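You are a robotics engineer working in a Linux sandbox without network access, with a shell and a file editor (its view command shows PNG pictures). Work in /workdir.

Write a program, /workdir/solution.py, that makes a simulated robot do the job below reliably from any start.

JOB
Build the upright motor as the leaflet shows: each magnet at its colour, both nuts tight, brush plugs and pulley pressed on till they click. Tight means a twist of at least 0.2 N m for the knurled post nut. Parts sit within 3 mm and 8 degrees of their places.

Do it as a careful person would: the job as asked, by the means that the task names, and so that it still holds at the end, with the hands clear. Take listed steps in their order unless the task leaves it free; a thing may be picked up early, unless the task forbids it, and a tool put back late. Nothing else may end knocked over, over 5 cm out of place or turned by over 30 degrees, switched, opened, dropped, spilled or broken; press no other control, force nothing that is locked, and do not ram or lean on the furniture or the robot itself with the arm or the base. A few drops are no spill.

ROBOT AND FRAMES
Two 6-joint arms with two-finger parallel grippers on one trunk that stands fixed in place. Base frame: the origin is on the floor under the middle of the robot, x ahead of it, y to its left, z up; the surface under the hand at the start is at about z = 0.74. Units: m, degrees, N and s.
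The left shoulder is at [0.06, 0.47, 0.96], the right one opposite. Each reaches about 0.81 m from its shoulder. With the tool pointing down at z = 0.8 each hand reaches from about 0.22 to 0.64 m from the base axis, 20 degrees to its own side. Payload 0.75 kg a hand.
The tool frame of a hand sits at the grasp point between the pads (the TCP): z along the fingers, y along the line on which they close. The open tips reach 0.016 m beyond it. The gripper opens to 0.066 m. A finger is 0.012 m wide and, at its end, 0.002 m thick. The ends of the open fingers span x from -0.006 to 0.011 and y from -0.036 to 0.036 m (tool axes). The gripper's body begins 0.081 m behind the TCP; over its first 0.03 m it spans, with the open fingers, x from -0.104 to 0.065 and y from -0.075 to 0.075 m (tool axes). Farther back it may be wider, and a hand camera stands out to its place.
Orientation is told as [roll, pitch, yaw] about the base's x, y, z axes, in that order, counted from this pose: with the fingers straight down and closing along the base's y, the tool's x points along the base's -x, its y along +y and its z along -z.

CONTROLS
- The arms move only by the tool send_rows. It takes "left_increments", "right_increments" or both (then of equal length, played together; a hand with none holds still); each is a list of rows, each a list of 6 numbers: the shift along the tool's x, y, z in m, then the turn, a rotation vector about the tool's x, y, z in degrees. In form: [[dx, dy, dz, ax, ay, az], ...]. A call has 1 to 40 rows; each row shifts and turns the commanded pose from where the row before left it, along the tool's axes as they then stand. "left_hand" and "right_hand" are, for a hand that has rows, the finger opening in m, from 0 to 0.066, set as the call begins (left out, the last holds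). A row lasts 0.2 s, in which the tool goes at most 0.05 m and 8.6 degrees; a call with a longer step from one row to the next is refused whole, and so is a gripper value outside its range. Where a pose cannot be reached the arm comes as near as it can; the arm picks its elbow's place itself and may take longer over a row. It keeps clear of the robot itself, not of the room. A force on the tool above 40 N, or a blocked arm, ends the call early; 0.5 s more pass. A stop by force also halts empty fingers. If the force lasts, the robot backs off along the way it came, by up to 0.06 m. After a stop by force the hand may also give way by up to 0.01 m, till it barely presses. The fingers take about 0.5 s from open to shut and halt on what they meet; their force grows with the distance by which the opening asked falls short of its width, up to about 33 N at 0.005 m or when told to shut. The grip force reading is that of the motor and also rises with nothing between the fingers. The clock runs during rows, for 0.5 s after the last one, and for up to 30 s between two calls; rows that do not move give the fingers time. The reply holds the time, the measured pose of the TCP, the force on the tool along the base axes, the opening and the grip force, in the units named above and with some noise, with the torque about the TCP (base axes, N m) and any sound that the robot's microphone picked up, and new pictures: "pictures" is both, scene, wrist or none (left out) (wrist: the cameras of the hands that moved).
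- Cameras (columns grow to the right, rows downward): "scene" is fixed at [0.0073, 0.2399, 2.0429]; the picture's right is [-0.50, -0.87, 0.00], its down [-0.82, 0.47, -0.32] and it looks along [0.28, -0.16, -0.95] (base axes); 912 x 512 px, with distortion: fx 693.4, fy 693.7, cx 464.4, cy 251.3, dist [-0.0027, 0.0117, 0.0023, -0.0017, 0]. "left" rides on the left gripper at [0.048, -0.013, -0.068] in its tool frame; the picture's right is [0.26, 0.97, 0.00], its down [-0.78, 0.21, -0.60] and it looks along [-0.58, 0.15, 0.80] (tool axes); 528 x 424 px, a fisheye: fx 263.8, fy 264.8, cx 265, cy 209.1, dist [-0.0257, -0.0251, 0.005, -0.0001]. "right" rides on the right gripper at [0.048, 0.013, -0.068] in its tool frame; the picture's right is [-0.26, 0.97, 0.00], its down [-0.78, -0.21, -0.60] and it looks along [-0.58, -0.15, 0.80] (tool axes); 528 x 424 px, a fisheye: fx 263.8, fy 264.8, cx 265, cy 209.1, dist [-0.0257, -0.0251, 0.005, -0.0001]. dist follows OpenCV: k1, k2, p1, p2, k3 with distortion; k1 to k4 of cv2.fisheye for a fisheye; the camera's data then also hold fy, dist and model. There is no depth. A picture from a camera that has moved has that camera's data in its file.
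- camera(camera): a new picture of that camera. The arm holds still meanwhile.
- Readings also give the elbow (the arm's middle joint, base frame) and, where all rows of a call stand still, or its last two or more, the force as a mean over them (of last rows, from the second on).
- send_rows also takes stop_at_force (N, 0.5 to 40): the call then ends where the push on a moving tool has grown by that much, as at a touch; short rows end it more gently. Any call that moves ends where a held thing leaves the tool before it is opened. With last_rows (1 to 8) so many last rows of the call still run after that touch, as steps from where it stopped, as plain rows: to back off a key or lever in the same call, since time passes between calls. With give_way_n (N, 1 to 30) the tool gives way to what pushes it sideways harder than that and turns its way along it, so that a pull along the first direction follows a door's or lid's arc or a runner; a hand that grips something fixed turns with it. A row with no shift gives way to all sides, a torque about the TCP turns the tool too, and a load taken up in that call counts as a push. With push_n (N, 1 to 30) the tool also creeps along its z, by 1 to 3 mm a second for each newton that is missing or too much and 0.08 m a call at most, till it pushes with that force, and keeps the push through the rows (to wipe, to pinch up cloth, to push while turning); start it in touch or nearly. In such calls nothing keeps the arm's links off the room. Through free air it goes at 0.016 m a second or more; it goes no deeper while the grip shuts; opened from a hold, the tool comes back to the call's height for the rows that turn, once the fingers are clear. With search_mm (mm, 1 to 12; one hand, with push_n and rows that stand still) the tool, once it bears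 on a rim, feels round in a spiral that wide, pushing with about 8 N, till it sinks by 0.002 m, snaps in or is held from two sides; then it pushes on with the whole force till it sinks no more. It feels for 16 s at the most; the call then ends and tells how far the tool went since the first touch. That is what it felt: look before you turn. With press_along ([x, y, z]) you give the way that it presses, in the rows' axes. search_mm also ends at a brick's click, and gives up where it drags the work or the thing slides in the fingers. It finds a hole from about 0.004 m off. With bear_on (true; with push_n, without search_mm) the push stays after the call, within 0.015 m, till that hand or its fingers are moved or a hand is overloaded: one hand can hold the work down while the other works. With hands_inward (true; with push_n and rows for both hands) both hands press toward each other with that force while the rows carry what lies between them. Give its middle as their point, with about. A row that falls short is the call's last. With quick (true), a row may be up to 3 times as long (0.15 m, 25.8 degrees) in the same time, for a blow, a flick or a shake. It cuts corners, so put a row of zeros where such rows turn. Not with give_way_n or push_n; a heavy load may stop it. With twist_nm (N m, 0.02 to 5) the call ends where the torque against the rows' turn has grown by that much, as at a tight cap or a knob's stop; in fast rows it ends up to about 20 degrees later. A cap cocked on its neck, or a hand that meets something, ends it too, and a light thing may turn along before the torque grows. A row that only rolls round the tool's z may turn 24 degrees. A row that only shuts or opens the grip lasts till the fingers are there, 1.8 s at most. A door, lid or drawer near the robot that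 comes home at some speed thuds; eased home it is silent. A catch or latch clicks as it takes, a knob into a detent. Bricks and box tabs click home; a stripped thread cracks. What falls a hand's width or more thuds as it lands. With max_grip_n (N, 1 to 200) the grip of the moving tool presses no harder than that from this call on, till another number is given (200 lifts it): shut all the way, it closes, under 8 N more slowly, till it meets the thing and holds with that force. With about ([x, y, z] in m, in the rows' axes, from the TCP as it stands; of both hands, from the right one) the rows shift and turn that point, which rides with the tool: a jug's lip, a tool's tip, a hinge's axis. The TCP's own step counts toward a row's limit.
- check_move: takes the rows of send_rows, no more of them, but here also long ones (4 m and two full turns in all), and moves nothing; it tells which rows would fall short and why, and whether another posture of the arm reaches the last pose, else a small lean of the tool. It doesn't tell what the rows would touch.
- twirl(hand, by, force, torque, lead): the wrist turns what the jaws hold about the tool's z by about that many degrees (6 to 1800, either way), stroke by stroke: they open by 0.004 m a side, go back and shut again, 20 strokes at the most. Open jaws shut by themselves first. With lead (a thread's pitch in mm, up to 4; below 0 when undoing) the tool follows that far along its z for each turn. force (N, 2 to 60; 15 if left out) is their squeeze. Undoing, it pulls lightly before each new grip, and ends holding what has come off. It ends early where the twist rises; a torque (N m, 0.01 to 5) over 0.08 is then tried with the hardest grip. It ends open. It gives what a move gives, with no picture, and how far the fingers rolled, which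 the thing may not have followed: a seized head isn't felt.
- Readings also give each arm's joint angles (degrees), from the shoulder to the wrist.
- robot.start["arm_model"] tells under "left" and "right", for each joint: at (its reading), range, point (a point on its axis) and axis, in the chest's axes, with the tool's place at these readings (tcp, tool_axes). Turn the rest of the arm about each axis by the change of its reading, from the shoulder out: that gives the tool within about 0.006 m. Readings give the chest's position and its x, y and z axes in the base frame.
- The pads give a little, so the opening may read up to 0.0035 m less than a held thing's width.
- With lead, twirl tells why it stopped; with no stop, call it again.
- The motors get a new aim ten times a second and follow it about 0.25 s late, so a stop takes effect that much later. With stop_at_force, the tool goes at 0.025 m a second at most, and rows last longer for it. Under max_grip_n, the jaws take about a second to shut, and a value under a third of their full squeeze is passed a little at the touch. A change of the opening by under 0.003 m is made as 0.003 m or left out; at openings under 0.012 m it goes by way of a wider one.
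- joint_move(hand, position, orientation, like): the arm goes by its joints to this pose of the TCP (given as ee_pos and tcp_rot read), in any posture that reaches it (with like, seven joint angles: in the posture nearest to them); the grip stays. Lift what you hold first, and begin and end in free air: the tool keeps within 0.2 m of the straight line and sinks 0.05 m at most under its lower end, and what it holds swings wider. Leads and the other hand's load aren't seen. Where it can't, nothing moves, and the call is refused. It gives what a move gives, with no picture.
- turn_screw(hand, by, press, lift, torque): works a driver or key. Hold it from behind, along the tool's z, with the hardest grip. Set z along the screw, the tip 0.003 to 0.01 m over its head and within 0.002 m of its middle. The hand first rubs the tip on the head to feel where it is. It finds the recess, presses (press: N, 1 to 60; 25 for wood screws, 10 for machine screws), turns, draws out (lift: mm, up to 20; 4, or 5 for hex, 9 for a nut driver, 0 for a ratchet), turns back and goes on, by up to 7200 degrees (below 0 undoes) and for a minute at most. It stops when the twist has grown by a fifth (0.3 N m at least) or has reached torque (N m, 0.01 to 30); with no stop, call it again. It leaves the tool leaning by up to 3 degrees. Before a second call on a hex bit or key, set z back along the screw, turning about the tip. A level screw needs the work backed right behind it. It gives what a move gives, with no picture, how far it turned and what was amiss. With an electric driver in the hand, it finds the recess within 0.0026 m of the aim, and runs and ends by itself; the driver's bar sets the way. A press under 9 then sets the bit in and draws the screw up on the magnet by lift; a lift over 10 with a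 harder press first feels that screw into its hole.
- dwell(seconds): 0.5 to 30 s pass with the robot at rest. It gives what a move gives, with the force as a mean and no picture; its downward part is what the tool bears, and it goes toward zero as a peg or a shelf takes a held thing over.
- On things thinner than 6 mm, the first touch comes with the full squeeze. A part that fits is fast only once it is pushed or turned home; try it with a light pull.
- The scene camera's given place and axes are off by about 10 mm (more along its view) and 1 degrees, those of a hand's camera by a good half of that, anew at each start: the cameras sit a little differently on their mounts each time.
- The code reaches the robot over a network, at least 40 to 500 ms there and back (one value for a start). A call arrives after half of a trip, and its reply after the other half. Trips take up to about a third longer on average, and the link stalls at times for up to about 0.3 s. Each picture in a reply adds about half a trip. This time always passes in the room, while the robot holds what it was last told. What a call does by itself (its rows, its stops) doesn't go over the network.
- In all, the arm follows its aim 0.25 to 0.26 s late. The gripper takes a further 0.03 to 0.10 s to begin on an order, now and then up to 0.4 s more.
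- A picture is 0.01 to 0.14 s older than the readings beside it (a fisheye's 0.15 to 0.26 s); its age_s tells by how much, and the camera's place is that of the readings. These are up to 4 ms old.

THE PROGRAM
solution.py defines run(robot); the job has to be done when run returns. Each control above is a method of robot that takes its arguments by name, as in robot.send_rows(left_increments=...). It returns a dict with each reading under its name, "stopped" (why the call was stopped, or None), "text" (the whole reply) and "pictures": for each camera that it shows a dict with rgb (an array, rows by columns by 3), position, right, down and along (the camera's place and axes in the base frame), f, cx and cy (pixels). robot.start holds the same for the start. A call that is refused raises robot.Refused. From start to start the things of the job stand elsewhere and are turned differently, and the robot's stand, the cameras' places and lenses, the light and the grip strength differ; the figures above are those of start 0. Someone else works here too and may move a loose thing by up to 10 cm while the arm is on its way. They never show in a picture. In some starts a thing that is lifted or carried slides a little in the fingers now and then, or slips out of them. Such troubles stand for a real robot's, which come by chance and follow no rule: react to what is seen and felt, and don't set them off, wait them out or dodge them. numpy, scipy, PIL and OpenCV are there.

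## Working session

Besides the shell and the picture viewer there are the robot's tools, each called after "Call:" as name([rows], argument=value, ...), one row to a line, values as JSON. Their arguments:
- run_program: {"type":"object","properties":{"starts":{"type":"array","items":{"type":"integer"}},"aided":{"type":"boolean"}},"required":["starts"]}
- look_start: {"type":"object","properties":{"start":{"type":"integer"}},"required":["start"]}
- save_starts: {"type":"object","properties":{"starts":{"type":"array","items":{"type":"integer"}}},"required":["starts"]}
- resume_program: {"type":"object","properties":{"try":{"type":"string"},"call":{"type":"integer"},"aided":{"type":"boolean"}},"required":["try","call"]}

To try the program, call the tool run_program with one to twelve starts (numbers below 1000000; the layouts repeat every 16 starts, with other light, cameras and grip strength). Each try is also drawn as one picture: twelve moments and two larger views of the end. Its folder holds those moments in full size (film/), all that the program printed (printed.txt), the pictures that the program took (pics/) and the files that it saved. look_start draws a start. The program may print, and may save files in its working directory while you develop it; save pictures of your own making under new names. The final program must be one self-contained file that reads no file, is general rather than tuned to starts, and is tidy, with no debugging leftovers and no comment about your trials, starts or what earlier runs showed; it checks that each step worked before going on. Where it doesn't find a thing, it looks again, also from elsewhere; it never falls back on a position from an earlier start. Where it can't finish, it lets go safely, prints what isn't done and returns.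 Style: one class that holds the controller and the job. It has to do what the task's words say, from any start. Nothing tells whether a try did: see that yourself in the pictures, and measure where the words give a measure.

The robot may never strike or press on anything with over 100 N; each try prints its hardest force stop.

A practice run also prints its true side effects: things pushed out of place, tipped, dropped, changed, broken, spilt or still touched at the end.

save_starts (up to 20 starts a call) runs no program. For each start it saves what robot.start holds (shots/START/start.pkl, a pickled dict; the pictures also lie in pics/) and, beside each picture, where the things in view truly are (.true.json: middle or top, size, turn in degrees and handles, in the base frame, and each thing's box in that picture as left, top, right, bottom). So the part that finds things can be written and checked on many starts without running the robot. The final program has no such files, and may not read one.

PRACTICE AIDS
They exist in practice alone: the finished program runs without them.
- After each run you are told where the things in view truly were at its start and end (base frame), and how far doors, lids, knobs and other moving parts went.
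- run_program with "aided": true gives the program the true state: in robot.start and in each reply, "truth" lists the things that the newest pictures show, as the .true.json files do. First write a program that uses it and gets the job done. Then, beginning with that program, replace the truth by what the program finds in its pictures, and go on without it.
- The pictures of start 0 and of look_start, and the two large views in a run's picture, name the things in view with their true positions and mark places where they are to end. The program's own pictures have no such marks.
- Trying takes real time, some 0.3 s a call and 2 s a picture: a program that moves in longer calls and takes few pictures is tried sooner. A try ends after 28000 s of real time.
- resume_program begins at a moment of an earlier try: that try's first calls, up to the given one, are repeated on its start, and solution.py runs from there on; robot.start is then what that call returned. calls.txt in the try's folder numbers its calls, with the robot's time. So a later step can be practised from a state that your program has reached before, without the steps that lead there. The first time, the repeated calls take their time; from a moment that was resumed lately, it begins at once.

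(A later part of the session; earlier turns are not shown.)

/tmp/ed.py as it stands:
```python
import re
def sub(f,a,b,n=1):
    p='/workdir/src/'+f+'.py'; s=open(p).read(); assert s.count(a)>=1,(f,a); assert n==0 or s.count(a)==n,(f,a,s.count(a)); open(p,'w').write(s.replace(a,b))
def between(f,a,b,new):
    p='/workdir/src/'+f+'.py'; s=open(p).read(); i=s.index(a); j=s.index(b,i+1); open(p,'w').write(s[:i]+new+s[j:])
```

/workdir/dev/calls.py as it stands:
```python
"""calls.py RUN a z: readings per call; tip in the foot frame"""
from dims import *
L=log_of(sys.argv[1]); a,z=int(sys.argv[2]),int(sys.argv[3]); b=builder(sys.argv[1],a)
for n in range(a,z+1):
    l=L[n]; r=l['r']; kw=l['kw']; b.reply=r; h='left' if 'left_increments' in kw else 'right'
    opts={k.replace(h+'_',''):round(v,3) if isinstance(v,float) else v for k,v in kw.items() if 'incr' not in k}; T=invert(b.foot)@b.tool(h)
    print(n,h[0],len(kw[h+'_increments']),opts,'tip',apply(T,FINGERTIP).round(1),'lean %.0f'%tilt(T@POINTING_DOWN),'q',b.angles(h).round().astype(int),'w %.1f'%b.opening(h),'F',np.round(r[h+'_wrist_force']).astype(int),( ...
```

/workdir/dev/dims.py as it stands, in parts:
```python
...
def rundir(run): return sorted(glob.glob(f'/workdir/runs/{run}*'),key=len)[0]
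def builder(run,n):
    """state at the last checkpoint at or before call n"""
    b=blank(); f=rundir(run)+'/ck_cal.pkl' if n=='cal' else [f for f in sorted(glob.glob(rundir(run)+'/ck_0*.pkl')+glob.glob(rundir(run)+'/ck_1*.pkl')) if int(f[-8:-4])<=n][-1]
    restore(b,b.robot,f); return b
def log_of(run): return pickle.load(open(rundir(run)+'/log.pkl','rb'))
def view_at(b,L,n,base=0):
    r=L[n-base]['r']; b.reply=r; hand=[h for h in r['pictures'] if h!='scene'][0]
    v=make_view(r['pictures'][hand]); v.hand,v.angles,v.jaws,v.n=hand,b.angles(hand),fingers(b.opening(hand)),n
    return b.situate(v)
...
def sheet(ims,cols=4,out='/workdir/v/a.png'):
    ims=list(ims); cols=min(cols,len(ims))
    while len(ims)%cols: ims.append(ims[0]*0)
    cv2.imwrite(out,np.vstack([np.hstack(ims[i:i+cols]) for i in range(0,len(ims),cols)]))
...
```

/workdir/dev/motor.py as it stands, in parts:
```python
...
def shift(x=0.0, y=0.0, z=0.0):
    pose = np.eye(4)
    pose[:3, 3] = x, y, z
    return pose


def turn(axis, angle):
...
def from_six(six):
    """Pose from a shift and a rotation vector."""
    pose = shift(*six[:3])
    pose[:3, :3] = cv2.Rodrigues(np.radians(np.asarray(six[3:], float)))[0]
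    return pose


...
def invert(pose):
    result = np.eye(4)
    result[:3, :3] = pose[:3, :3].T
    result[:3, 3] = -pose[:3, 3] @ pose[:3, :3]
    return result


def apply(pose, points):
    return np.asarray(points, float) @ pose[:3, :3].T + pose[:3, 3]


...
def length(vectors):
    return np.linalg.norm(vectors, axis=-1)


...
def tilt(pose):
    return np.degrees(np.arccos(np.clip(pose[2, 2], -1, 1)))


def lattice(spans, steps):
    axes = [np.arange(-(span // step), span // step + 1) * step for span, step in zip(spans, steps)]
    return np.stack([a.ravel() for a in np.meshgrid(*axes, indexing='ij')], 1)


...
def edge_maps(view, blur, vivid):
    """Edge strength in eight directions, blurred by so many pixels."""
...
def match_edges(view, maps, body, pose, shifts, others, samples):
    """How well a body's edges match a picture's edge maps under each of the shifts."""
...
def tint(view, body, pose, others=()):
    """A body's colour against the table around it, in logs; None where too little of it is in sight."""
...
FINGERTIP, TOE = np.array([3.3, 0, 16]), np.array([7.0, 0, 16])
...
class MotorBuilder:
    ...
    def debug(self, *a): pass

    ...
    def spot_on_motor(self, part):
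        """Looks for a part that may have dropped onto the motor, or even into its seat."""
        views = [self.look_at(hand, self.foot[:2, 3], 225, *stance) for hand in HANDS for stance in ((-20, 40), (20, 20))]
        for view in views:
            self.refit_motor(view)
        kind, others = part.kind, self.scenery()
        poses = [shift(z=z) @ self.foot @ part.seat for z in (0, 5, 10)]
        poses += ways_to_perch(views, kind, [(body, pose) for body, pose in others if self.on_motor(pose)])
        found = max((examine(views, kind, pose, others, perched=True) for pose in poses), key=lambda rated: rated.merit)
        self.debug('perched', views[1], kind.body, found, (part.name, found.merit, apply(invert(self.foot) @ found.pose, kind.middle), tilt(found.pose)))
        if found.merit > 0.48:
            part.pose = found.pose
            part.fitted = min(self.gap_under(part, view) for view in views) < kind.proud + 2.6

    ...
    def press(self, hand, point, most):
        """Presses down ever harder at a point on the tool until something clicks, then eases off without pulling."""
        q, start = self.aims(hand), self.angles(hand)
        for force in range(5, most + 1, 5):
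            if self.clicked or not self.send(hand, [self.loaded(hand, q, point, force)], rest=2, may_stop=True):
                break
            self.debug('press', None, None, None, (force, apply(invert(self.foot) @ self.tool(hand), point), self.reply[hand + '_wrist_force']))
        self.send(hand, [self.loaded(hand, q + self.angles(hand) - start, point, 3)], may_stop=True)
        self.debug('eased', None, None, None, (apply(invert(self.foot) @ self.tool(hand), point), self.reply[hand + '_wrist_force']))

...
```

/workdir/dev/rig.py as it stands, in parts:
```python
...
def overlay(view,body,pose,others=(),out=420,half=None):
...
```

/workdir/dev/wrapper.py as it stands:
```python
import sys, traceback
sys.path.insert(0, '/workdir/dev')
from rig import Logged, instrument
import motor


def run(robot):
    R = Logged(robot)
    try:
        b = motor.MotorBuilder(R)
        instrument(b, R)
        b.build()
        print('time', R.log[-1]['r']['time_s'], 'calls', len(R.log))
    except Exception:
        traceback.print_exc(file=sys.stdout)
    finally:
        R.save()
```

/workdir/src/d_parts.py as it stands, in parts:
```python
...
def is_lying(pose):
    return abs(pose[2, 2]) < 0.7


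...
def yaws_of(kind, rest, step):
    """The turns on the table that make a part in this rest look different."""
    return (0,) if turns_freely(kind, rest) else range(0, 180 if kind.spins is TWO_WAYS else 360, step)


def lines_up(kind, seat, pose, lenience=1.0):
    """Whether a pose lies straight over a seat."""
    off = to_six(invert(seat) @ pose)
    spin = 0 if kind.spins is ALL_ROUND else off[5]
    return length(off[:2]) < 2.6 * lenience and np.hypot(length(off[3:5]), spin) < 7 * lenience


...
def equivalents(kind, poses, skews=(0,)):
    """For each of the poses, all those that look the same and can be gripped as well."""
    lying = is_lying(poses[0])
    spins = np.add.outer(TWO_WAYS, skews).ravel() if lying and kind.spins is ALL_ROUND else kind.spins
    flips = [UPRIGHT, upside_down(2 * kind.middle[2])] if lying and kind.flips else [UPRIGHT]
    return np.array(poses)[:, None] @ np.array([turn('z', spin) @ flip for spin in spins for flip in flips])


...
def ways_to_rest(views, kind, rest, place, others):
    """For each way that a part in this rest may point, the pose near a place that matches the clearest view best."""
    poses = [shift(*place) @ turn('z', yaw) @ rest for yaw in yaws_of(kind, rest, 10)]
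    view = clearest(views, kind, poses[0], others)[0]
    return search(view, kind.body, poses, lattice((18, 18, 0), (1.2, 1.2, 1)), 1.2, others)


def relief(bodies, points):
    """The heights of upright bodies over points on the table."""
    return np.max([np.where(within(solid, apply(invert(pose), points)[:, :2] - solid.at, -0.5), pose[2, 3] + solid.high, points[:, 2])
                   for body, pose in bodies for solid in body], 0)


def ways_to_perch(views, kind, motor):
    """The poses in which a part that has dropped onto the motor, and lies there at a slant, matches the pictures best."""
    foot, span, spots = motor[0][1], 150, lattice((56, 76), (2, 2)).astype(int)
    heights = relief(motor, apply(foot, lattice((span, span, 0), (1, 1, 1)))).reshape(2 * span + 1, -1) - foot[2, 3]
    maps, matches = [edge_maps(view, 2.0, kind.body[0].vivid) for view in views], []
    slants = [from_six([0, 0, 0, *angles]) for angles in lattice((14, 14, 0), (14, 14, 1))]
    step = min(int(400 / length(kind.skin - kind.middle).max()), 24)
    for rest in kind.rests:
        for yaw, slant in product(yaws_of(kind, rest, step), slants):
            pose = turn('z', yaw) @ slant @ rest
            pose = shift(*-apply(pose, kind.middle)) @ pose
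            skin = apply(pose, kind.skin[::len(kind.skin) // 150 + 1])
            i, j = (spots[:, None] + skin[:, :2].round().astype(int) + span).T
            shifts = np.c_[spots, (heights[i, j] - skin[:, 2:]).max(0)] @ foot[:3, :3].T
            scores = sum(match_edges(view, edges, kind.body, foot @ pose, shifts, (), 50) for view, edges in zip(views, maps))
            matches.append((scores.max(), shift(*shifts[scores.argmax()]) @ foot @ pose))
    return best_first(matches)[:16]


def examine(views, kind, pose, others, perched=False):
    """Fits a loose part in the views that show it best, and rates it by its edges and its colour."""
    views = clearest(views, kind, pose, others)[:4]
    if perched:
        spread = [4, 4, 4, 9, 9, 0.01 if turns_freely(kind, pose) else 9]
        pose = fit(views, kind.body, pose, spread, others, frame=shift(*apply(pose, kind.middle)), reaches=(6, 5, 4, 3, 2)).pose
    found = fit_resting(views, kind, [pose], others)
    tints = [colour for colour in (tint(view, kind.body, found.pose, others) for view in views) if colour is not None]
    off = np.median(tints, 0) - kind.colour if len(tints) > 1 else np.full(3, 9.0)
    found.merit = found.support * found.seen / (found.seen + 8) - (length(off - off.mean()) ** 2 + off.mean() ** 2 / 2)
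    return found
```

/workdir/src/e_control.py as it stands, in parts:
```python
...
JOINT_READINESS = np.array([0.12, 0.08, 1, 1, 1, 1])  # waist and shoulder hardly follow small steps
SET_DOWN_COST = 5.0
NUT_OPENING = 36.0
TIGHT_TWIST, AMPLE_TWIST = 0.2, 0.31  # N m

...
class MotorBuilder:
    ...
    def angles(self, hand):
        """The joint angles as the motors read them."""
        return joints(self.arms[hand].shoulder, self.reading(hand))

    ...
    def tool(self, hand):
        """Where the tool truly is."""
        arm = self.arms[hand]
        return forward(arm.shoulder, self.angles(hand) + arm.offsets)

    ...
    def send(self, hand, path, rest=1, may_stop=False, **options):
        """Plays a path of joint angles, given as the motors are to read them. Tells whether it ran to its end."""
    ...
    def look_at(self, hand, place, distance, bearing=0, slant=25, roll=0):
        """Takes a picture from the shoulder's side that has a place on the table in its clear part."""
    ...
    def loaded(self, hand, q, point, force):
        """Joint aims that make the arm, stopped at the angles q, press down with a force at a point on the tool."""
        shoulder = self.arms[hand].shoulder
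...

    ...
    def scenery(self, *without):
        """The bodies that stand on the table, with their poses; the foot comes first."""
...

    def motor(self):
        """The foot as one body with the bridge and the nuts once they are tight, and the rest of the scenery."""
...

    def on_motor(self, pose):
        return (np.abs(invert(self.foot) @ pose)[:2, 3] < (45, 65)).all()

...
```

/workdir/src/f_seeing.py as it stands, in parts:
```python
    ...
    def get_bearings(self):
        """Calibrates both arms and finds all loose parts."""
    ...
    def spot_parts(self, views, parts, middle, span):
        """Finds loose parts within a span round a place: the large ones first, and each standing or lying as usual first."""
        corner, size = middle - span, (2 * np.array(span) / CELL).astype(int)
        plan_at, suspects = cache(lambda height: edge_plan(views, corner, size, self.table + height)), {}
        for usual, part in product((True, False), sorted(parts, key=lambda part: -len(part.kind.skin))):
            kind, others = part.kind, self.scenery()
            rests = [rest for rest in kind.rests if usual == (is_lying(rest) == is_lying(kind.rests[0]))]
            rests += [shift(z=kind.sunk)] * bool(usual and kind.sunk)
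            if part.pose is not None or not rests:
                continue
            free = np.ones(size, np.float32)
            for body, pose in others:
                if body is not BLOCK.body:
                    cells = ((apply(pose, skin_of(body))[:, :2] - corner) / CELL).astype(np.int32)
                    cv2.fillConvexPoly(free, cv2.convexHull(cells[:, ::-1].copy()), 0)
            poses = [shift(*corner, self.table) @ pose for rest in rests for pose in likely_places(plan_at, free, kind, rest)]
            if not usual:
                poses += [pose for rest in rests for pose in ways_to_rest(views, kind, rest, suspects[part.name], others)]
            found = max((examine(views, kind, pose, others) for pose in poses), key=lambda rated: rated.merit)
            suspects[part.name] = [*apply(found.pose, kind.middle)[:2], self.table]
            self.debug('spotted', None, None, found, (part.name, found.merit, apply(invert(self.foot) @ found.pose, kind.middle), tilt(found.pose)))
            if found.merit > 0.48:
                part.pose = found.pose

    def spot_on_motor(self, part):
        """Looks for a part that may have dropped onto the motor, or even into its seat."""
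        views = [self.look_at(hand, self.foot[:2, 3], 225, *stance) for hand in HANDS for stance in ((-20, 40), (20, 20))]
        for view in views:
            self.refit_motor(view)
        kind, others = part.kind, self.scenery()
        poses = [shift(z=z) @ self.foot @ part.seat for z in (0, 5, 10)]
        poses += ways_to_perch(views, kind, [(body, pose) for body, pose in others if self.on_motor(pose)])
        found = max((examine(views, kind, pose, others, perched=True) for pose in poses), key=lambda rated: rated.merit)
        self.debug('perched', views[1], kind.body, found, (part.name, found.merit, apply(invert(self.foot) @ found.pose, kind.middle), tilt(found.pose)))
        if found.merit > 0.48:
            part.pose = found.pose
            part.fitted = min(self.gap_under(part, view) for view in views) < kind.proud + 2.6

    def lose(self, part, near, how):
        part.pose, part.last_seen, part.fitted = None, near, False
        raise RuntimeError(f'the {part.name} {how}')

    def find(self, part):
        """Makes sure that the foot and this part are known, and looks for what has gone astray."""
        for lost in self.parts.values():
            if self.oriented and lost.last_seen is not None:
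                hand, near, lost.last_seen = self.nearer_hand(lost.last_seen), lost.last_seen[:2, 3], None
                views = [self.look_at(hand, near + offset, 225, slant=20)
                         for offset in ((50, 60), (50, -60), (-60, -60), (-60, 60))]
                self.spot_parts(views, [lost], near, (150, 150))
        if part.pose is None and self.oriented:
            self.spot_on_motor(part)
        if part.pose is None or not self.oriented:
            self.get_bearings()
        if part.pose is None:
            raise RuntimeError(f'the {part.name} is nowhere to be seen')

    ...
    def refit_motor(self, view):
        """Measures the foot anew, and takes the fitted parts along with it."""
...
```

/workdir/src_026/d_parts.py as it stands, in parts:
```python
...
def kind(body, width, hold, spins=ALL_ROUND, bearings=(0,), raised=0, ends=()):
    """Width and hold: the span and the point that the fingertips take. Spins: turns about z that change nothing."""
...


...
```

```bash
cd /workdir; ./py dev/calls.py 044_start149 604 609 | cut -c1-130; ./py dev/calls.py 044_start148 680 683 | cut -c1-130; cat > dev/perch.py <<'E'
"""perch.py [i..]: perched search on recorded cases"""
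from dims import *
CASES=[('044_start144','ring',83),('044_start144','red magnet',125),('044_start144','blue magnet',325),('044_start144','armature',419),('044_start145','red magnet',134),('044_start146','armature',172),
('044_start147','collar',198),('044_start148','right nut',437),('044_start148','left plug',609),('044_start148','right plug',760),('044_start149','left plug',478),('044_start149','pulley',651)]
ims=[]
for k in map(int,sys.argv[1:]):
    run,name,n=CASES[k]; L=log_of(run); b=builder(run,n-1); part=b.parts[name]; part.pose=None; part.fitted=False
    ns=[i for i in range(n-30,n+1) if L[i]['r'].get('pictures')][-4:]; views=[view_at(b,L,i) for i in ns]; it=iter(views); b.look_at=lambda *a:next(it)
    out=[]; old=motor.examine
    def ex(*a,**kw): f=old(*a,**kw); out.append(f); return f
    motor.examine=ex; t0=time.time(); b.spot_on_motor(part); motor.examine=old
    print(k,name,'%.0fs'%(time.time()-t0),'fitted',part.fitted); R=sorted(enumerate(out),key=lambda f:-f[1].merit); shown=[]
    for i,f in R:
        c=apply(invert(b.foot)@f.pose,part.kind.middle)
        if len(shown)<2 and all(length(c-s)>4 for s in shown):
            shown.append(c); off=np.median([c for c in (tint(v,part.kind.body,f.pose,b.scenery(part)) for v in views) if c is not None],0)-part.kind.colour
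            print('   #%d merit %.2f sup %.2f n %.0f'%(i,f.merit,f.support,f.seen),c.round(1),'tilt %.0f'%tilt(f.pose),'off',off)
    ims.append(overlay(views[1],part.kind.body,R[0][1].pose,b.scenery(part),260,60))
sheet(ims,6,'/workdir/v/a%s.png'%sys.argv[1])
E
cat > /tmp/e.py <<'E'
from ed import *
import re
s=open('/workdir/src/d_parts.py').read(); a=s.index('def ways_to_perch'); z=s.index('def examine')
open('/workdir/src/d_parts.py','w').write(s[:a]+'''def ways_to_perch(views, kind, motor):
    """The poses in which a part that has dropped onto the motor, and lies there at a slant, matches the pictures best."""
    foot, span, spots = motor[0][1], 150, lattice((50, 70), (2, 2)).astype(int)
    heights = relief(motor, apply(foot, lattice((span, span, 0), (1, 1, 1)))).reshape(2 * span + 1, -1) - foot[2, 3]
    maps, step = [edge_maps(view, 2.0, kind.body[0].vivid) for view in views], min(int(400 / np.ptp(kind.skin)), 24)
    slants = [from_six([0, 0, 0, *angles]) for angles in lattice((42, 42, 0), (14, 14, 1)) if length(angles) < 45]
    poses = [slant @ turn('z', yaw) @ kind.rests[0] for slant in slants for yaw in yaws_of(kind, kind.rests[0], step)]
    poses += [turn('z', yaw) @ rest for rest in kind.rests[1:] for yaw in yaws_of(kind, rest, step)]
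    poses += [slant for slant in slants if is_lying(kind.rests[0])]
    scores, ways = np.zeros(len(spots)), np.zeros((len(spots), 4, 4))
    for pose in poses:
        pose = shift(*-apply(pose, kind.middle)) @ pose
        skin = apply(pose, kind.skin[::len(kind.skin) // 150 + 1])
        i, j = (spots[:, None] + skin[:, :2].round().astype(int) + span).T
        shifts = np.c_[spots, (heights[i, j] - skin[:, 2:]).max(0)] @ foot[:3, :3].T
        score = sum(match_edges(view, edges, kind.body, foot @ pose, shifts, (), 40) for view, edges in zip(views, maps))
        better = score > scores
        scores[better], ways[better] = score[better], foot @ pose
        ways[better, :3, 3] += shifts[better]
    for _ in range(20):
        best = scores.argmax()
        scores[length(spots - spots[best]) < 5] = 0
        yield ways[best]


'''+s[z:])
sub('f_seeing',"        poses += ways_to_perch(","        poses += ways_to_perch(")
E
./py /tmp/e.py; ./build; (./py dev/perch.py 0 1 3 6 7 8 > /tmp/p0.txt 2>&1 &  ./py dev/perch.py 2 4 5 9 10 11 > /tmp/p1.txt 2>&1; wait); cat /tmp/p0.txt /tmp/p1.txt
```

```text
604 l 3 {} tip [  0.7 -19.1  92.5] lean 50 q [-33  39  89 -70  46 -72] w 11.4 F [-2  4 11]  
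605 l 3 {} tip [  0.3 -18.6  91.3] lean 50 q [-33  40  89 -70  46 -72] w 11.4 F [-6  6 17]  snap
606 l 2 {} tip [  0.3 -18.6  91.3] lean 50 q [-33  40  89 -70  46 -72] w 11.4 F [-6  7 11]  
607 l 4 {'hand': 0.039} tip [  1.3 -16.8  83. ] lean 49 q [-33  40  89 -70  45 -72] w 39.4 F [1 0 1]  
608 l 9 {} tip [ -2.1 -13.9 102.6] lean 49 q [-33  38  89 -66  47 -78] w 39.4 F [ 2 -1 -3]  
609 l 1 {'pictures': 'wrist'} tip [ -2.  -14.  102.8] lean 49 q [-33  38  89 -66  47 -78] w 39.4 F [ 1 -2 -4]  
680 l 3 {} tip [ 1.4 11.5 92. ] lean 50 q [-26  34 101 -69  48 -64] w 11.3 F [-5  5 36]  
681 l 2 {} tip [ 1.1 11.3 92.4] lean 50 q [-26  34 101 -69  47 -63] w 11.3 F [-5  3 14]  
682 l 4 {'hand': 0.039} tip [ 0.9 11.5 92.4] lean 50 q [-26  34 101 -69  48 -63] w 39.4 F [ 0  1 -2]  
683 l 9 {} tip [ -2.7  16.5 104.8] lean 48 q [-26  31 101 -64  48 -69] w 39.4 F [-1 -1 -4]  
0 ring 17s fitted True
   #8 merit 0.68 sup 0.82 n 715 [-3.3  3.6 34.8] tilt 10 off [-0.55 -0.49 -0.41]
   #17 merit 0.51 sup 0.54 n 443 [-30.2  33.3  35.7] tilt 88 off [-0.06  0.05  0.14]
1 red magnet 161s fitted False
   #22 merit 0.42 sup 0.50 n 290 [-3.6 27.6 38.2] tilt 23 off [-0.39 -0.26 -0.12]
   #3 merit 0.41 sup 0.76 n 245 [-3.  20.5 36.5] tilt 2 off [-0.32 -0.75 -0.79]
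3 armature 23s fitted False
   #3 merit 0.75 sup 0.77 n 1007 [ 2.2 14.8 76.1] tilt 39 off [-0.11 -0.16 -0.08]
   #21 merit 0.43 sup 0.44 n 1045 [ 2.9 18.4 81.2] tilt 43 off [-0.05 -0.09  0.  ]
6 collar 9s fitted False
   #6 merit 0.63 sup 0.78 n 231 [-39.3  -5.   24.8] tilt 98 off [-0.19 -0.25 -0.54]
   #11 merit 0.61 sup 0.72 n 227 [-39.4 -21.4  25.2] tilt 98 off [-0.25 -0.32 -0.47]
7 right nut 11s fitted False
   #8 merit 0.75 sup 0.78 n 424 [ -8.7 -35.1  91.5] tilt 18 off [-0.13 -0.17 -0.2 ]
   #18 merit 0.59 sup 0.64 n 282 [-40.1 -12.   17.7] tilt 79 off [-0.28 -0.27 -0.26]
8 left plug 111s fitted False
   #14 merit 0.38 sup 0.46 n 285 [-32.9  42.1  21.3] tilt 102 off [0.38 0.27 0.39]
   #5 merit 0.37 sup 0.63 n 270 [-40.    7.1  16.7] tilt 101 off [0.72 0.72 0.52]
2 blue magnet 159s fitted False
   #3 merit 0.53 sup 0.82 n 341 [ -3.1 -15.3  40.7] tilt 27 off [-0.58 -0.27  0.11]
   #21 merit 0.35 sup 0.40 n 132 [12.6 29.3 35.2] tilt 38 off [0.15 0.22 0.05]
4 red magnet 155s fitted False
   #15 merit 0.56 sup 0.81 n 319 [-7.5 14.1 39.9] tilt 27 off [ 0.04 -0.48 -0.49]
   #18 merit 0.47 sup 0.54 n 258 [-8.3 21.5 36.6] tilt 7 off [-0.28 -0.36 -0.27]
5 armature 22s fitted False
   #3 merit 0.73 sup 0.74 n 947 [  3.8 -14.4  74.9] tilt 41 off [-0.04 -0.08 -0.01]
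   #11 merit 0.45 sup 0.47 n 961 [  6.  -18.5  80.5] tilt 41 off [-0.02 -0.01  0.11]
9 right plug 104s fitted False
   #12 merit 0.61 sup 0.68 n 386 [ -3.5 -10.8  99.2] tilt 1 off [-0.14 -0.3  -0.33]
   #15 merit 0.41 sup 0.50 n 265 [-31.9  49.2  20.3] tilt 100 off [0.39 0.32 0.43]
10 left plug 106s fitted True
   #0 merit 0.70 sup 0.78 n 288 [ 0.9 14.1 83.2] tilt 3 off [-0.26 -0.38 -0.38]
   #12 merit 0.46 sup 0.55 n 256 [-32.2  49.4  20.6] tilt 99 off [0.16 0.29 0.4 ]
11 pulley 12s fitted True
   #1 merit 0.66 sup 0.71 n 534 [ -0.3   0.4 107.9] tilt 2 off [-0.03 -0.06 -0.25]
   #5 merit 0.36 sup 0.61 n 346 [-38.2  -7.8  30.1] tilt 96 off [-0.31 -0.21  0.32]
```

```bash
cd /workdir; ./py dev/calls.py 044_start149 600 603 | cut -c1-130; sed -n '/^600 /,/^609 /p' runs/044_start149/debug.txt | head -12 | cut -c1-150; cat > dev/opens.py <<'E'
"""how far the tip moves when the fingers open after a held press"""
from dims import *
for run in sys.argv[1:]:
    L=log_of(run); out=[]; D=[l.split() for l in open(rundir(run)+'/debug.txt')]
    for i,w in enumerate(D):
        if w[1]=='press' and (D[i+1][1]!='press' and not (D[i+1][1]=='heard' and D[i+2][1]=='press')):
            n=int(w[0]); h='left' if 'left_increments' in L[n]['kw'] else 'right'
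            if h+'_hand' in L[n+2]['kw']:
                b=builder(run,n); z=[]
                for k in (n,n+1,n+2): b.reply=L[k]['r']; z.append(apply(b.tool(h),FINGERTIP)[2])
                out.append('%sN %.1f %.1f F%.0f'%(w[2],z[1]-z[0],z[2]-z[1],L[n+1]['r'][h+'_wrist_force'][2]))
    print(run,' | '.join(out))
E
./py dev/opens.py 042_start113 042_start118 042_start120 043_start130 043_start135 043_start140 043_start142 044_start148 044_start149
```

```text
600 l 1 {'pictures': 'wrist'} tip [ -1.  -18.1 113.2] lean 50 q [-33  37  89 -67  47 -76] w 11.4 F [ 0 -1  2]  
601 l 9 {'give_way_n': 30} tip [ -0.9 -18.  113. ] lean 50 q [-33  37  89 -67  47 -76] w 11.4 F [-2  0  2]  
602 l 9 {'give_way_n': 30} tip [ -0.3 -18.3 102.1] lean 50 q [-33  38  89 -68  46 -75] w 11.4 F [-1  1  3]  
603 l 6 {} tip [  0.4 -19.1  92.7] lean 50 q [-33  39  89 -70  46 -73] w 11.4 F [-3  3  5]  
600 held sup 0.71 n 66 [-0.01  0.05  0.    0.05 -0.    0.04] loose [0.08 0.21 0.59] slide 0.0 False
600 foot sup 0.81 n 318 [ 0.1  -0.3   0.17 -0.    0.   -0.06]
600 host sup 0.87 n 59 bridge [-0.18 -0.04 -0.01 -0.    0.   -0.42]
601 dry [-0.83  0.92  5.66]
602 peck 83.22 [0. 0.] [-0.29  0.54 -5.26] [-1.0, 0.8, 3.2] 11.4
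603 lower 64.92 [ 0.44 -0.51  3.55] [-3.1, 2.7, 4.7]
604 press 5 [  0.7  -15.15  88.11] [-2.3, 4.4, 11.2]
605 heard snap
605 press 10 [  0.32 -14.64  86.89] [-5.7, 5.8, 17.1]
606 eased [  0.29 -14.57  86.91] [-6.2, 7.0, 11.4]
609 foot sup 0.79 n 516 [ 0.25  0.05 -0.04 -0.03  0.05 -0.06]
042_start113 20N 0.8 -1.6 F3 | 20N 0.4 -2.0 F6 | 15N 0.4 -3.2 F7
042_start118 20N 0.3 -2.6 F-1 | 5N -0.0 -2.9 F4 | 20N 0.2 -6.2 F8
042_start120 5N 0.1 -5.9 F8 | 10N 0.1 -0.4 F6 | 15N -0.1 -5.0 F8
043_start130 20N -0.1 -6.3 F3 | 5N -0.0 -2.1 F8 | 10N 0.1 -4.2 F6
043_start135 15N 1.2 -1.2 F1 | 5N 0.0 -3.3 F4 | 10N -0.1 -2.0 F8
043_start140 5N -0.3 -0.4 F8 | 5N -0.0 -0.5 F4 | 20N -0.2 -0.1 F4
043_start142 15N 0.0 -0.1 F5 | 15N -0.1 -0.0 F9 | 20N -0.0 -0.1 F5
044_start148 25N 0.4 0.0 F14
044_start149 10N 0.0 -8.3 F11
```

```bash
cd /workdir; cat > /tmp/e.py <<'E'
from ed import *
sub('g_handling',"        self.send(hand, [self.loaded(hand, q + self.angles(hand) - start, point, 3)], may_stop=True)",
"        q = q + self.angles(hand) - start\n        self.send(hand, [self.loaded(hand, q, point, rest) for rest in (force / 2, force / 4, 1.5)], may_stop=True)")
s=open('/workdir/src/d_parts.py').read(); a=s.index('    tints = [colour')
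open('/workdir/src/d_parts.py','w').write(s[:a]+'''    tints = [colour for colour in (tint(view, kind.body, found.pose, others) for view in views) if colour is not None]
    off = np.median(tints, 0) - kind.colour + 0.25 * perched if len(tints) > 1 else np.full(3, 9.0)
    hue, hue_off = kind.colour - np.mean(kind.colour), off - off.mean()
    hue_off -= hue * np.clip(hue_off @ hue / (hue @ hue), 0, 1)  # colours are deeper in the shade
    found.merit = found.support * found.seen / (found.seen + 8) - (1 + perched) * hue_off @ hue_off - off.mean() ** 2 / 2
    return found


''')
sub('e_control',"SET_DOWN_COST = 5.0\n","SET_DOWN_COST = 5.0\nLIKELY, CERTAIN = 0.48, 0.66  # merits of a sighted part\n")
sub('f_seeing','''            if part.pose is not None or not rests:
                continue
''','''            if not rests or not usual and guesses[part.name].merit > CERTAIN:
                continue
''')
sub('f_seeing',"kind, others = part.kind, self.scenery()\n            rests","kind, others = part.kind, self.scenery(part)\n            rests")
sub('f_seeing',"plan_at, suspects = cache","plan_at, guesses = cache")
sub('f_seeing','''                poses += [pose for rest in rests for pose in ways_to_rest(views, kind, rest, suspects[part.name], others)]
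            found = max((examine(views, kind, pose, others) for pose in poses), key=lambda rated: rated.merit)
            suspects[part.name] = [*apply(found.pose, kind.middle)[:2], self.table]
''','''                place = [*apply(guesses[part.name].pose, kind.middle)[:2], self.table]
                poses += [pose for rest in rests for pose in ways_to_rest(views, kind, rest, place, others)]
            rated = [examine(views, kind, pose, others) for pose in poses]
            found = guesses[part.name] = max(rated if usual else [*rated, guesses[part.name]], key=lambda guess: guess.merit)
''')
sub('f_seeing','''            if found.merit > 0.48:
                part.pose = found.pose

    def spot_on''','''            part.pose = found.pose if found.merit > LIKELY and not self.on_motor(found.pose) else None

    def spot_on''')
s=open('/workdir/src/f_seeing.py').read(); a=s.index('    def spot_on_motor'); z=s.index('    def lose(')
open('/workdir/src/f_seeing.py','w').write(s[:a]+'''    def spot_on_motor(self, part):
        """Looks for a part that may have dropped onto the motor, or even into its seat; if in doubt, on the table too."""
        views = [self.look_at(hand, self.foot[:2, 3], 225, *stance) for hand in HANDS for stance in ((-20, 40), (20, 20))]
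        for view in views:
            self.refit_motor(view)
        kind, others, back = part.kind, self.scenery(), invert(self.foot)
        poses = [shift(z=z) @ self.foot @ part.seat for z in (0, 5, 10)]
        poses += ways_to_perch(views, kind, [(body, pose) for body, pose in others if self.on_motor(pose)])
        found = max((examine(views, kind, pose, others, perched=True) for pose in poses), key=lambda guess: guess.merit)
        self.debug('perched', views[1], kind.body, found, (part.name, found.merit, apply(invert(self.foot) @ found.pose, kind.middle), tilt(found.pose)))
        if found.merit < CERTAIN:
            self.get_bearings()
        if found.merit > LIKELY and part.pose is None:
            part.pose = self.foot @ back @ found.pose
            part.fitted = any(lines_up(kind, part.seat, pose) and pose[2, 3] < part.seat[2, 3] + kind.proud + 2.6
                              for pose in equivalents(kind, [back @ found.pose])[0])

'''+s[z:])
sub('f_seeing','''            self.spot_on_motor(part)
        if part.pose is None or not self.oriented:
''','''            self.spot_on_motor(part)
        if not self.oriented:
''')
E
./py /tmp/e.py; ./build; sed -i 's/b.look_at=lambda \*a:next(it)/b.look_at=lambda *a:next(it); b.get_bearings=lambda:None/' dev/perch.py; (./py dev/perch.py 0 1 3 6 7 > /tmp/p0.txt 2>&1 &  ./py dev/perch.py 2 9 11 > /tmp/p1.txt 2>&1; wait); cat /tmp/p0.txt /tmp/p1.txt; cat dev/surv2.py | head -30
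```

```text
0 ring 15s fitted False
   #8 merit 0.76 sup 0.82 n 715 [-3.3  3.6 34.8] tilt 10 off [-0.55 -0.49 -0.41]
   #17 merit 0.45 sup 0.54 n 443 [-30.2  33.3  35.6] tilt 88 off [-0.06  0.05  0.14]
1 red magnet 162s fitted False
   #8 merit 0.67 sup 0.77 n 245 [-3.1 20.5 36.5] tilt 1 off [-0.32 -0.75 -0.79]
   #22 merit 0.41 sup 0.50 n 290 [-3.6 27.6 38.2] tilt 23 off [-0.39 -0.26 -0.12]
3 armature 21s fitted False
   #3 merit 0.75 sup 0.77 n 1007 [ 2.2 14.8 76. ] tilt 39 off [-0.1  -0.16 -0.08]
   #21 merit 0.40 sup 0.44 n 1045 [ 2.9 18.4 81.2] tilt 43 off [-0.05 -0.09  0.  ]
6 collar 9s fitted False
   #11 merit 0.64 sup 0.72 n 227 [-39.4 -21.4  25.2] tilt 98 off [-0.25 -0.32 -0.47]
   #6 merit 0.61 sup 0.78 n 231 [-39.3  -5.   24.8] tilt 98 off [-0.19 -0.25 -0.54]
7 right nut 11s fitted False
   #8 merit 0.76 sup 0.78 n 424 [ -8.7 -35.1  91.5] tilt 18 off [-0.13 -0.17 -0.2 ]
   #18 merit 0.62 sup 0.64 n 282 [-40.1 -12.   17.7] tilt 79 off [-0.28 -0.27 -0.26]
2 blue magnet 166s fitted False
   #3 merit 0.76 sup 0.82 n 341 [ -3.1 -15.3  40.7] tilt 27 off [-0.58 -0.27  0.11]
   #17 merit 0.31 sup 0.39 n 282 [ -2.2 -19.5  37.4] tilt 14 off [-0.59 -0.23  0.19]
9 right plug 110s fitted False
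   #12 merit 0.62 sup 0.68 n 386 [ -3.5 -10.9  99.2] tilt 1 off [-0.14 -0.3  -0.33]
   #2 merit 0.38 sup 0.41 n 333 [  0.7 -13.   94.5] tilt 3 off [-0.24 -0.38 -0.37]
11 pulley 10s fitted True
   #3 merit 0.70 sup 0.71 n 539 [ -0.2   0.3 107.9] tilt 2 off [-0.07 -0.11 -0.34]
   #2 merit 0.25 sup 0.28 n 541 [ -0.6   0.4 118.6] tilt 6 off [-0.02  0.01 -0.  ]
"""spotting on recorded surveys: merit, seen, number of tints and error of each part"""
from dims import *
import time, motor
old=motor.examine
def examine2(views,kind,pose,others):
    f=old(views,kind,pose,others); vs=clearest(views,kind,pose,others)[:4]
    f.nt=sum(tint(v,kind.body,f.pose,others) is not None for v in vs); return f
motor.examine=examine2
for run in sys.argv[1:]:
    L=log_of(run); n=int(sorted(glob.glob(rundir(run)+'/ck_0*.pkl'))[0][-8:-4]); b=builder(run,n)
    N=[i for i in range(1,n+1) if L[i]['r'].get('pictures')]; V=[view_at(b,L,i) for i in N]; T=all_truth(L[:n+1])
    T=true_poses(T,b.foot@invert(true_pose([t for t in T if 'foot' in t['name']][0])))
    for p in b.parts.values(): p.pose=None
    M={}; b.debug=lambda tag,view,body,found,info=None: M.__setitem__(info[0],found); t0=time.time()
    b.spot_parts(V,list(b.parts.values()),b.foot[:2,3]+[15,15],(230,315)); out=[]
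    for k,p in b.parts.items():
        if p.pose is None: out.append(f'{k}:MISSING {M[k].merit:.2f}'); continue
        e=min(length(apply(p.pose,p.kind.middle)-apply(t,p.kind.middle)) for kk,t in T.items() if b.parts[kk].kind is p.kind)
        out.append(f"{k.split()[-1][:3]} {M[k].merit:.2f}/{M[k].seen:.0f}/{M[k].nt}"+(f'/!{e:.0f}' if e>4 else ''))
    print(run[4:].replace('start',''),*out,flush=True); del L,V
```

```bash
cd /workdir; (./py dev/surv2.py 043_start130 043_start135 043_start137 043_start140 043_start141 043_start142 > /tmp/p0.txt 2>&1 & ./py dev/surv2.py 042_start113 042_start114 042_start118 042_start120 042_start121 042_start123 > /tmp/p1.txt 2>&1; wait); cat /tmp/p0.txt /tmp/p1.txt | sed 's,/[0-9]*/[0-9],,g'; cat dev/respot.py | head -20
```

```text
130 rin 0.69 mag 0.77 mag 0.84 arm 0.74 col 0.86 bri 0.82 nut 0.78 nut 0.73 plu 0.73 plu 0.73 pul 0.75 blo 0.75
135 rin 0.82 mag 0.87 mag 0.84 arm 0.79 col 0.81 bri 0.91 nut 0.81 nut 0.75 plu 0.79 plu 0.79 pul 0.75 blo 0.63
137 rin 0.85 mag 0.80 mag 0.84 arm 0.77 col 0.83 bri 0.88 nut 0.80 nut 0.79 plu 0.79 plu 0.79 pul 0.78 blo 0.66
140 rin 0.79 mag 0.88 mag 0.83 arm 0.80 col 0.76 bri 0.89 nut 0.72 nut 0.71 plu 0.82 plu 0.79 pul 0.75 blo 0.68
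141 rin 0.78 mag 0.85 mag 0.85 arm 0.75 col 0.71 bri 0.81 nut 0.80 nut 0.71 plu 0.75 plu 0.75 pul 0.70 blo 0.67
142 rin 0.88 mag 0.78 mag 0.91 arm 0.76 col 0.81 bri 0.86 nut 0.83 nut 0.82 plu 0.82 plu 0.76 pul 0.81 blo 0.67
113 rin 0.80 mag 0.90 mag 0.83 arm 0.77 col 0.78 bri 0.74 nut 0.77 nut 0.77 plu 0.82 plu 0.77 pul 0.77 blo 0.73
114 rin 0.76 mag 0.80 mag 0.83 arm 0.72 col 0.85 bri 0.84 nut 0.69 nut 0.67 plu 0.76 plu 0.55 pul 0.74 blo 0.73
118 rin 0.79 mag 0.75 mag 0.82 arm 0.81 col 0.81 bri 0.82 nut 0.83 nut 0.77 plu 0.87 plu 0.82 pul 0.80 blo 0.69
120 rin 0.84 mag 0.86 mag 0.89 arm 0.79 col 0.89 bri 0.88 nut 0.85 nut 0.83 plu 0.79 plu 0.78 pul 0.75 blo 0.69
121 rin 0.76 mag 0.79 mag 0.79 arm 0.80 col 0.87 bri 0.83 nut 0.83 nut 0.82 plu 0.85 plu 0.83 pul 0.79 blo 0.75
123 rin 0.69 mag 0.89 mag 0.84 arm 0.75 col 0.87 bri 0.91 nut 0.84 nut 0.81 plu 0.83 plu 0.81 pul 0.73 blo 0.73
from dims import *
import time
run=sys.argv[1]; L=log_of(run); ims=[]
for n in map(int,sys.argv[2:]):
    b=builder(run,n); v=view_at(b,L,n); body,others=b.motor(); t=time.time()
    riders=[(r,invert(b.foot)@p) for r,p in others if length(p[:2,3]-b.foot[:2,3])<50]
    f=spot_motor(v,body,b.table,riders); print(n,len(riders),round(f.support,2),round(f.seen),f.pose[:3,3],heading(f.pose[:2,0]),[(t['centre'],t['yaw']) for t in L[n]['r'].get('truth',[]) if 'foot' in t['name']],round(time.time()-t,1))
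    ims.append(overlay(v,body,f.pose,out=380))
sheet(ims)
```

```bash
cd /workdir; for r in runs/044_start14[4-9] runs/043_start1*; do echo $r $(stat -c %y $r/solution.py | cut -c12-19) $(stat -c %y $(ls $r/ck_* | head -1) | cut -c12-19) $(stat -c %y $r/log.pkl | cut -c12-19) $(tail -1 $r/printed.txt); done; du -sh runs; df -h /workdir | tail -1; (time ./py dev/fake.py 13) 2>&1 | tail -6; cp dev/wrapper.py solution.py
```

```text
runs/044_start144 13:52:53 13:56:17 14:46:02 time 2723.1 calls 695
runs/044_start145 13:52:55 13:56:35 14:21:56 time 1316.5 calls 350
runs/044_start146 13:52:54 13:56:43 14:26:38 time 1694.6 calls 439
runs/044_start147 13:53:11 13:56:48 14:12:10 time 1035.7 calls 308
runs/044_start148 13:53:08 13:56:46 14:56:11 time 3254.5 calls 1029
runs/044_start149 13:52:55 13:56:34 14:34:16 time 1909.5 calls 673
runs/043_start130 12:53:22 12:56:21 13:27:02 time 1462.5 calls 543
runs/043_start135 12:53:21 12:56:35 13:32:54 time 1556.8 calls 577
runs/043_start137 12:53:22 12:56:35 13:13:13 time 1190.9 calls 320
runs/043_start140 12:53:38 12:56:41 13:34:54 time 1783.3 calls 648
runs/043_start141 12:53:19 12:56:29 13:40:13 time 2212.4 calls 709
runs/043_start142 12:53:36 12:56:40 13:29:23 time 1398.0 calls 552
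13G	runs
/dev/vda        252G   15G   67G  18% /
time 1051.2000000000016 calls 435
calls 434 time 1051 /tmp/tmpcgi7gv07

real	0m19.540s
user	0m19.011s
sys	0m0.317s
```

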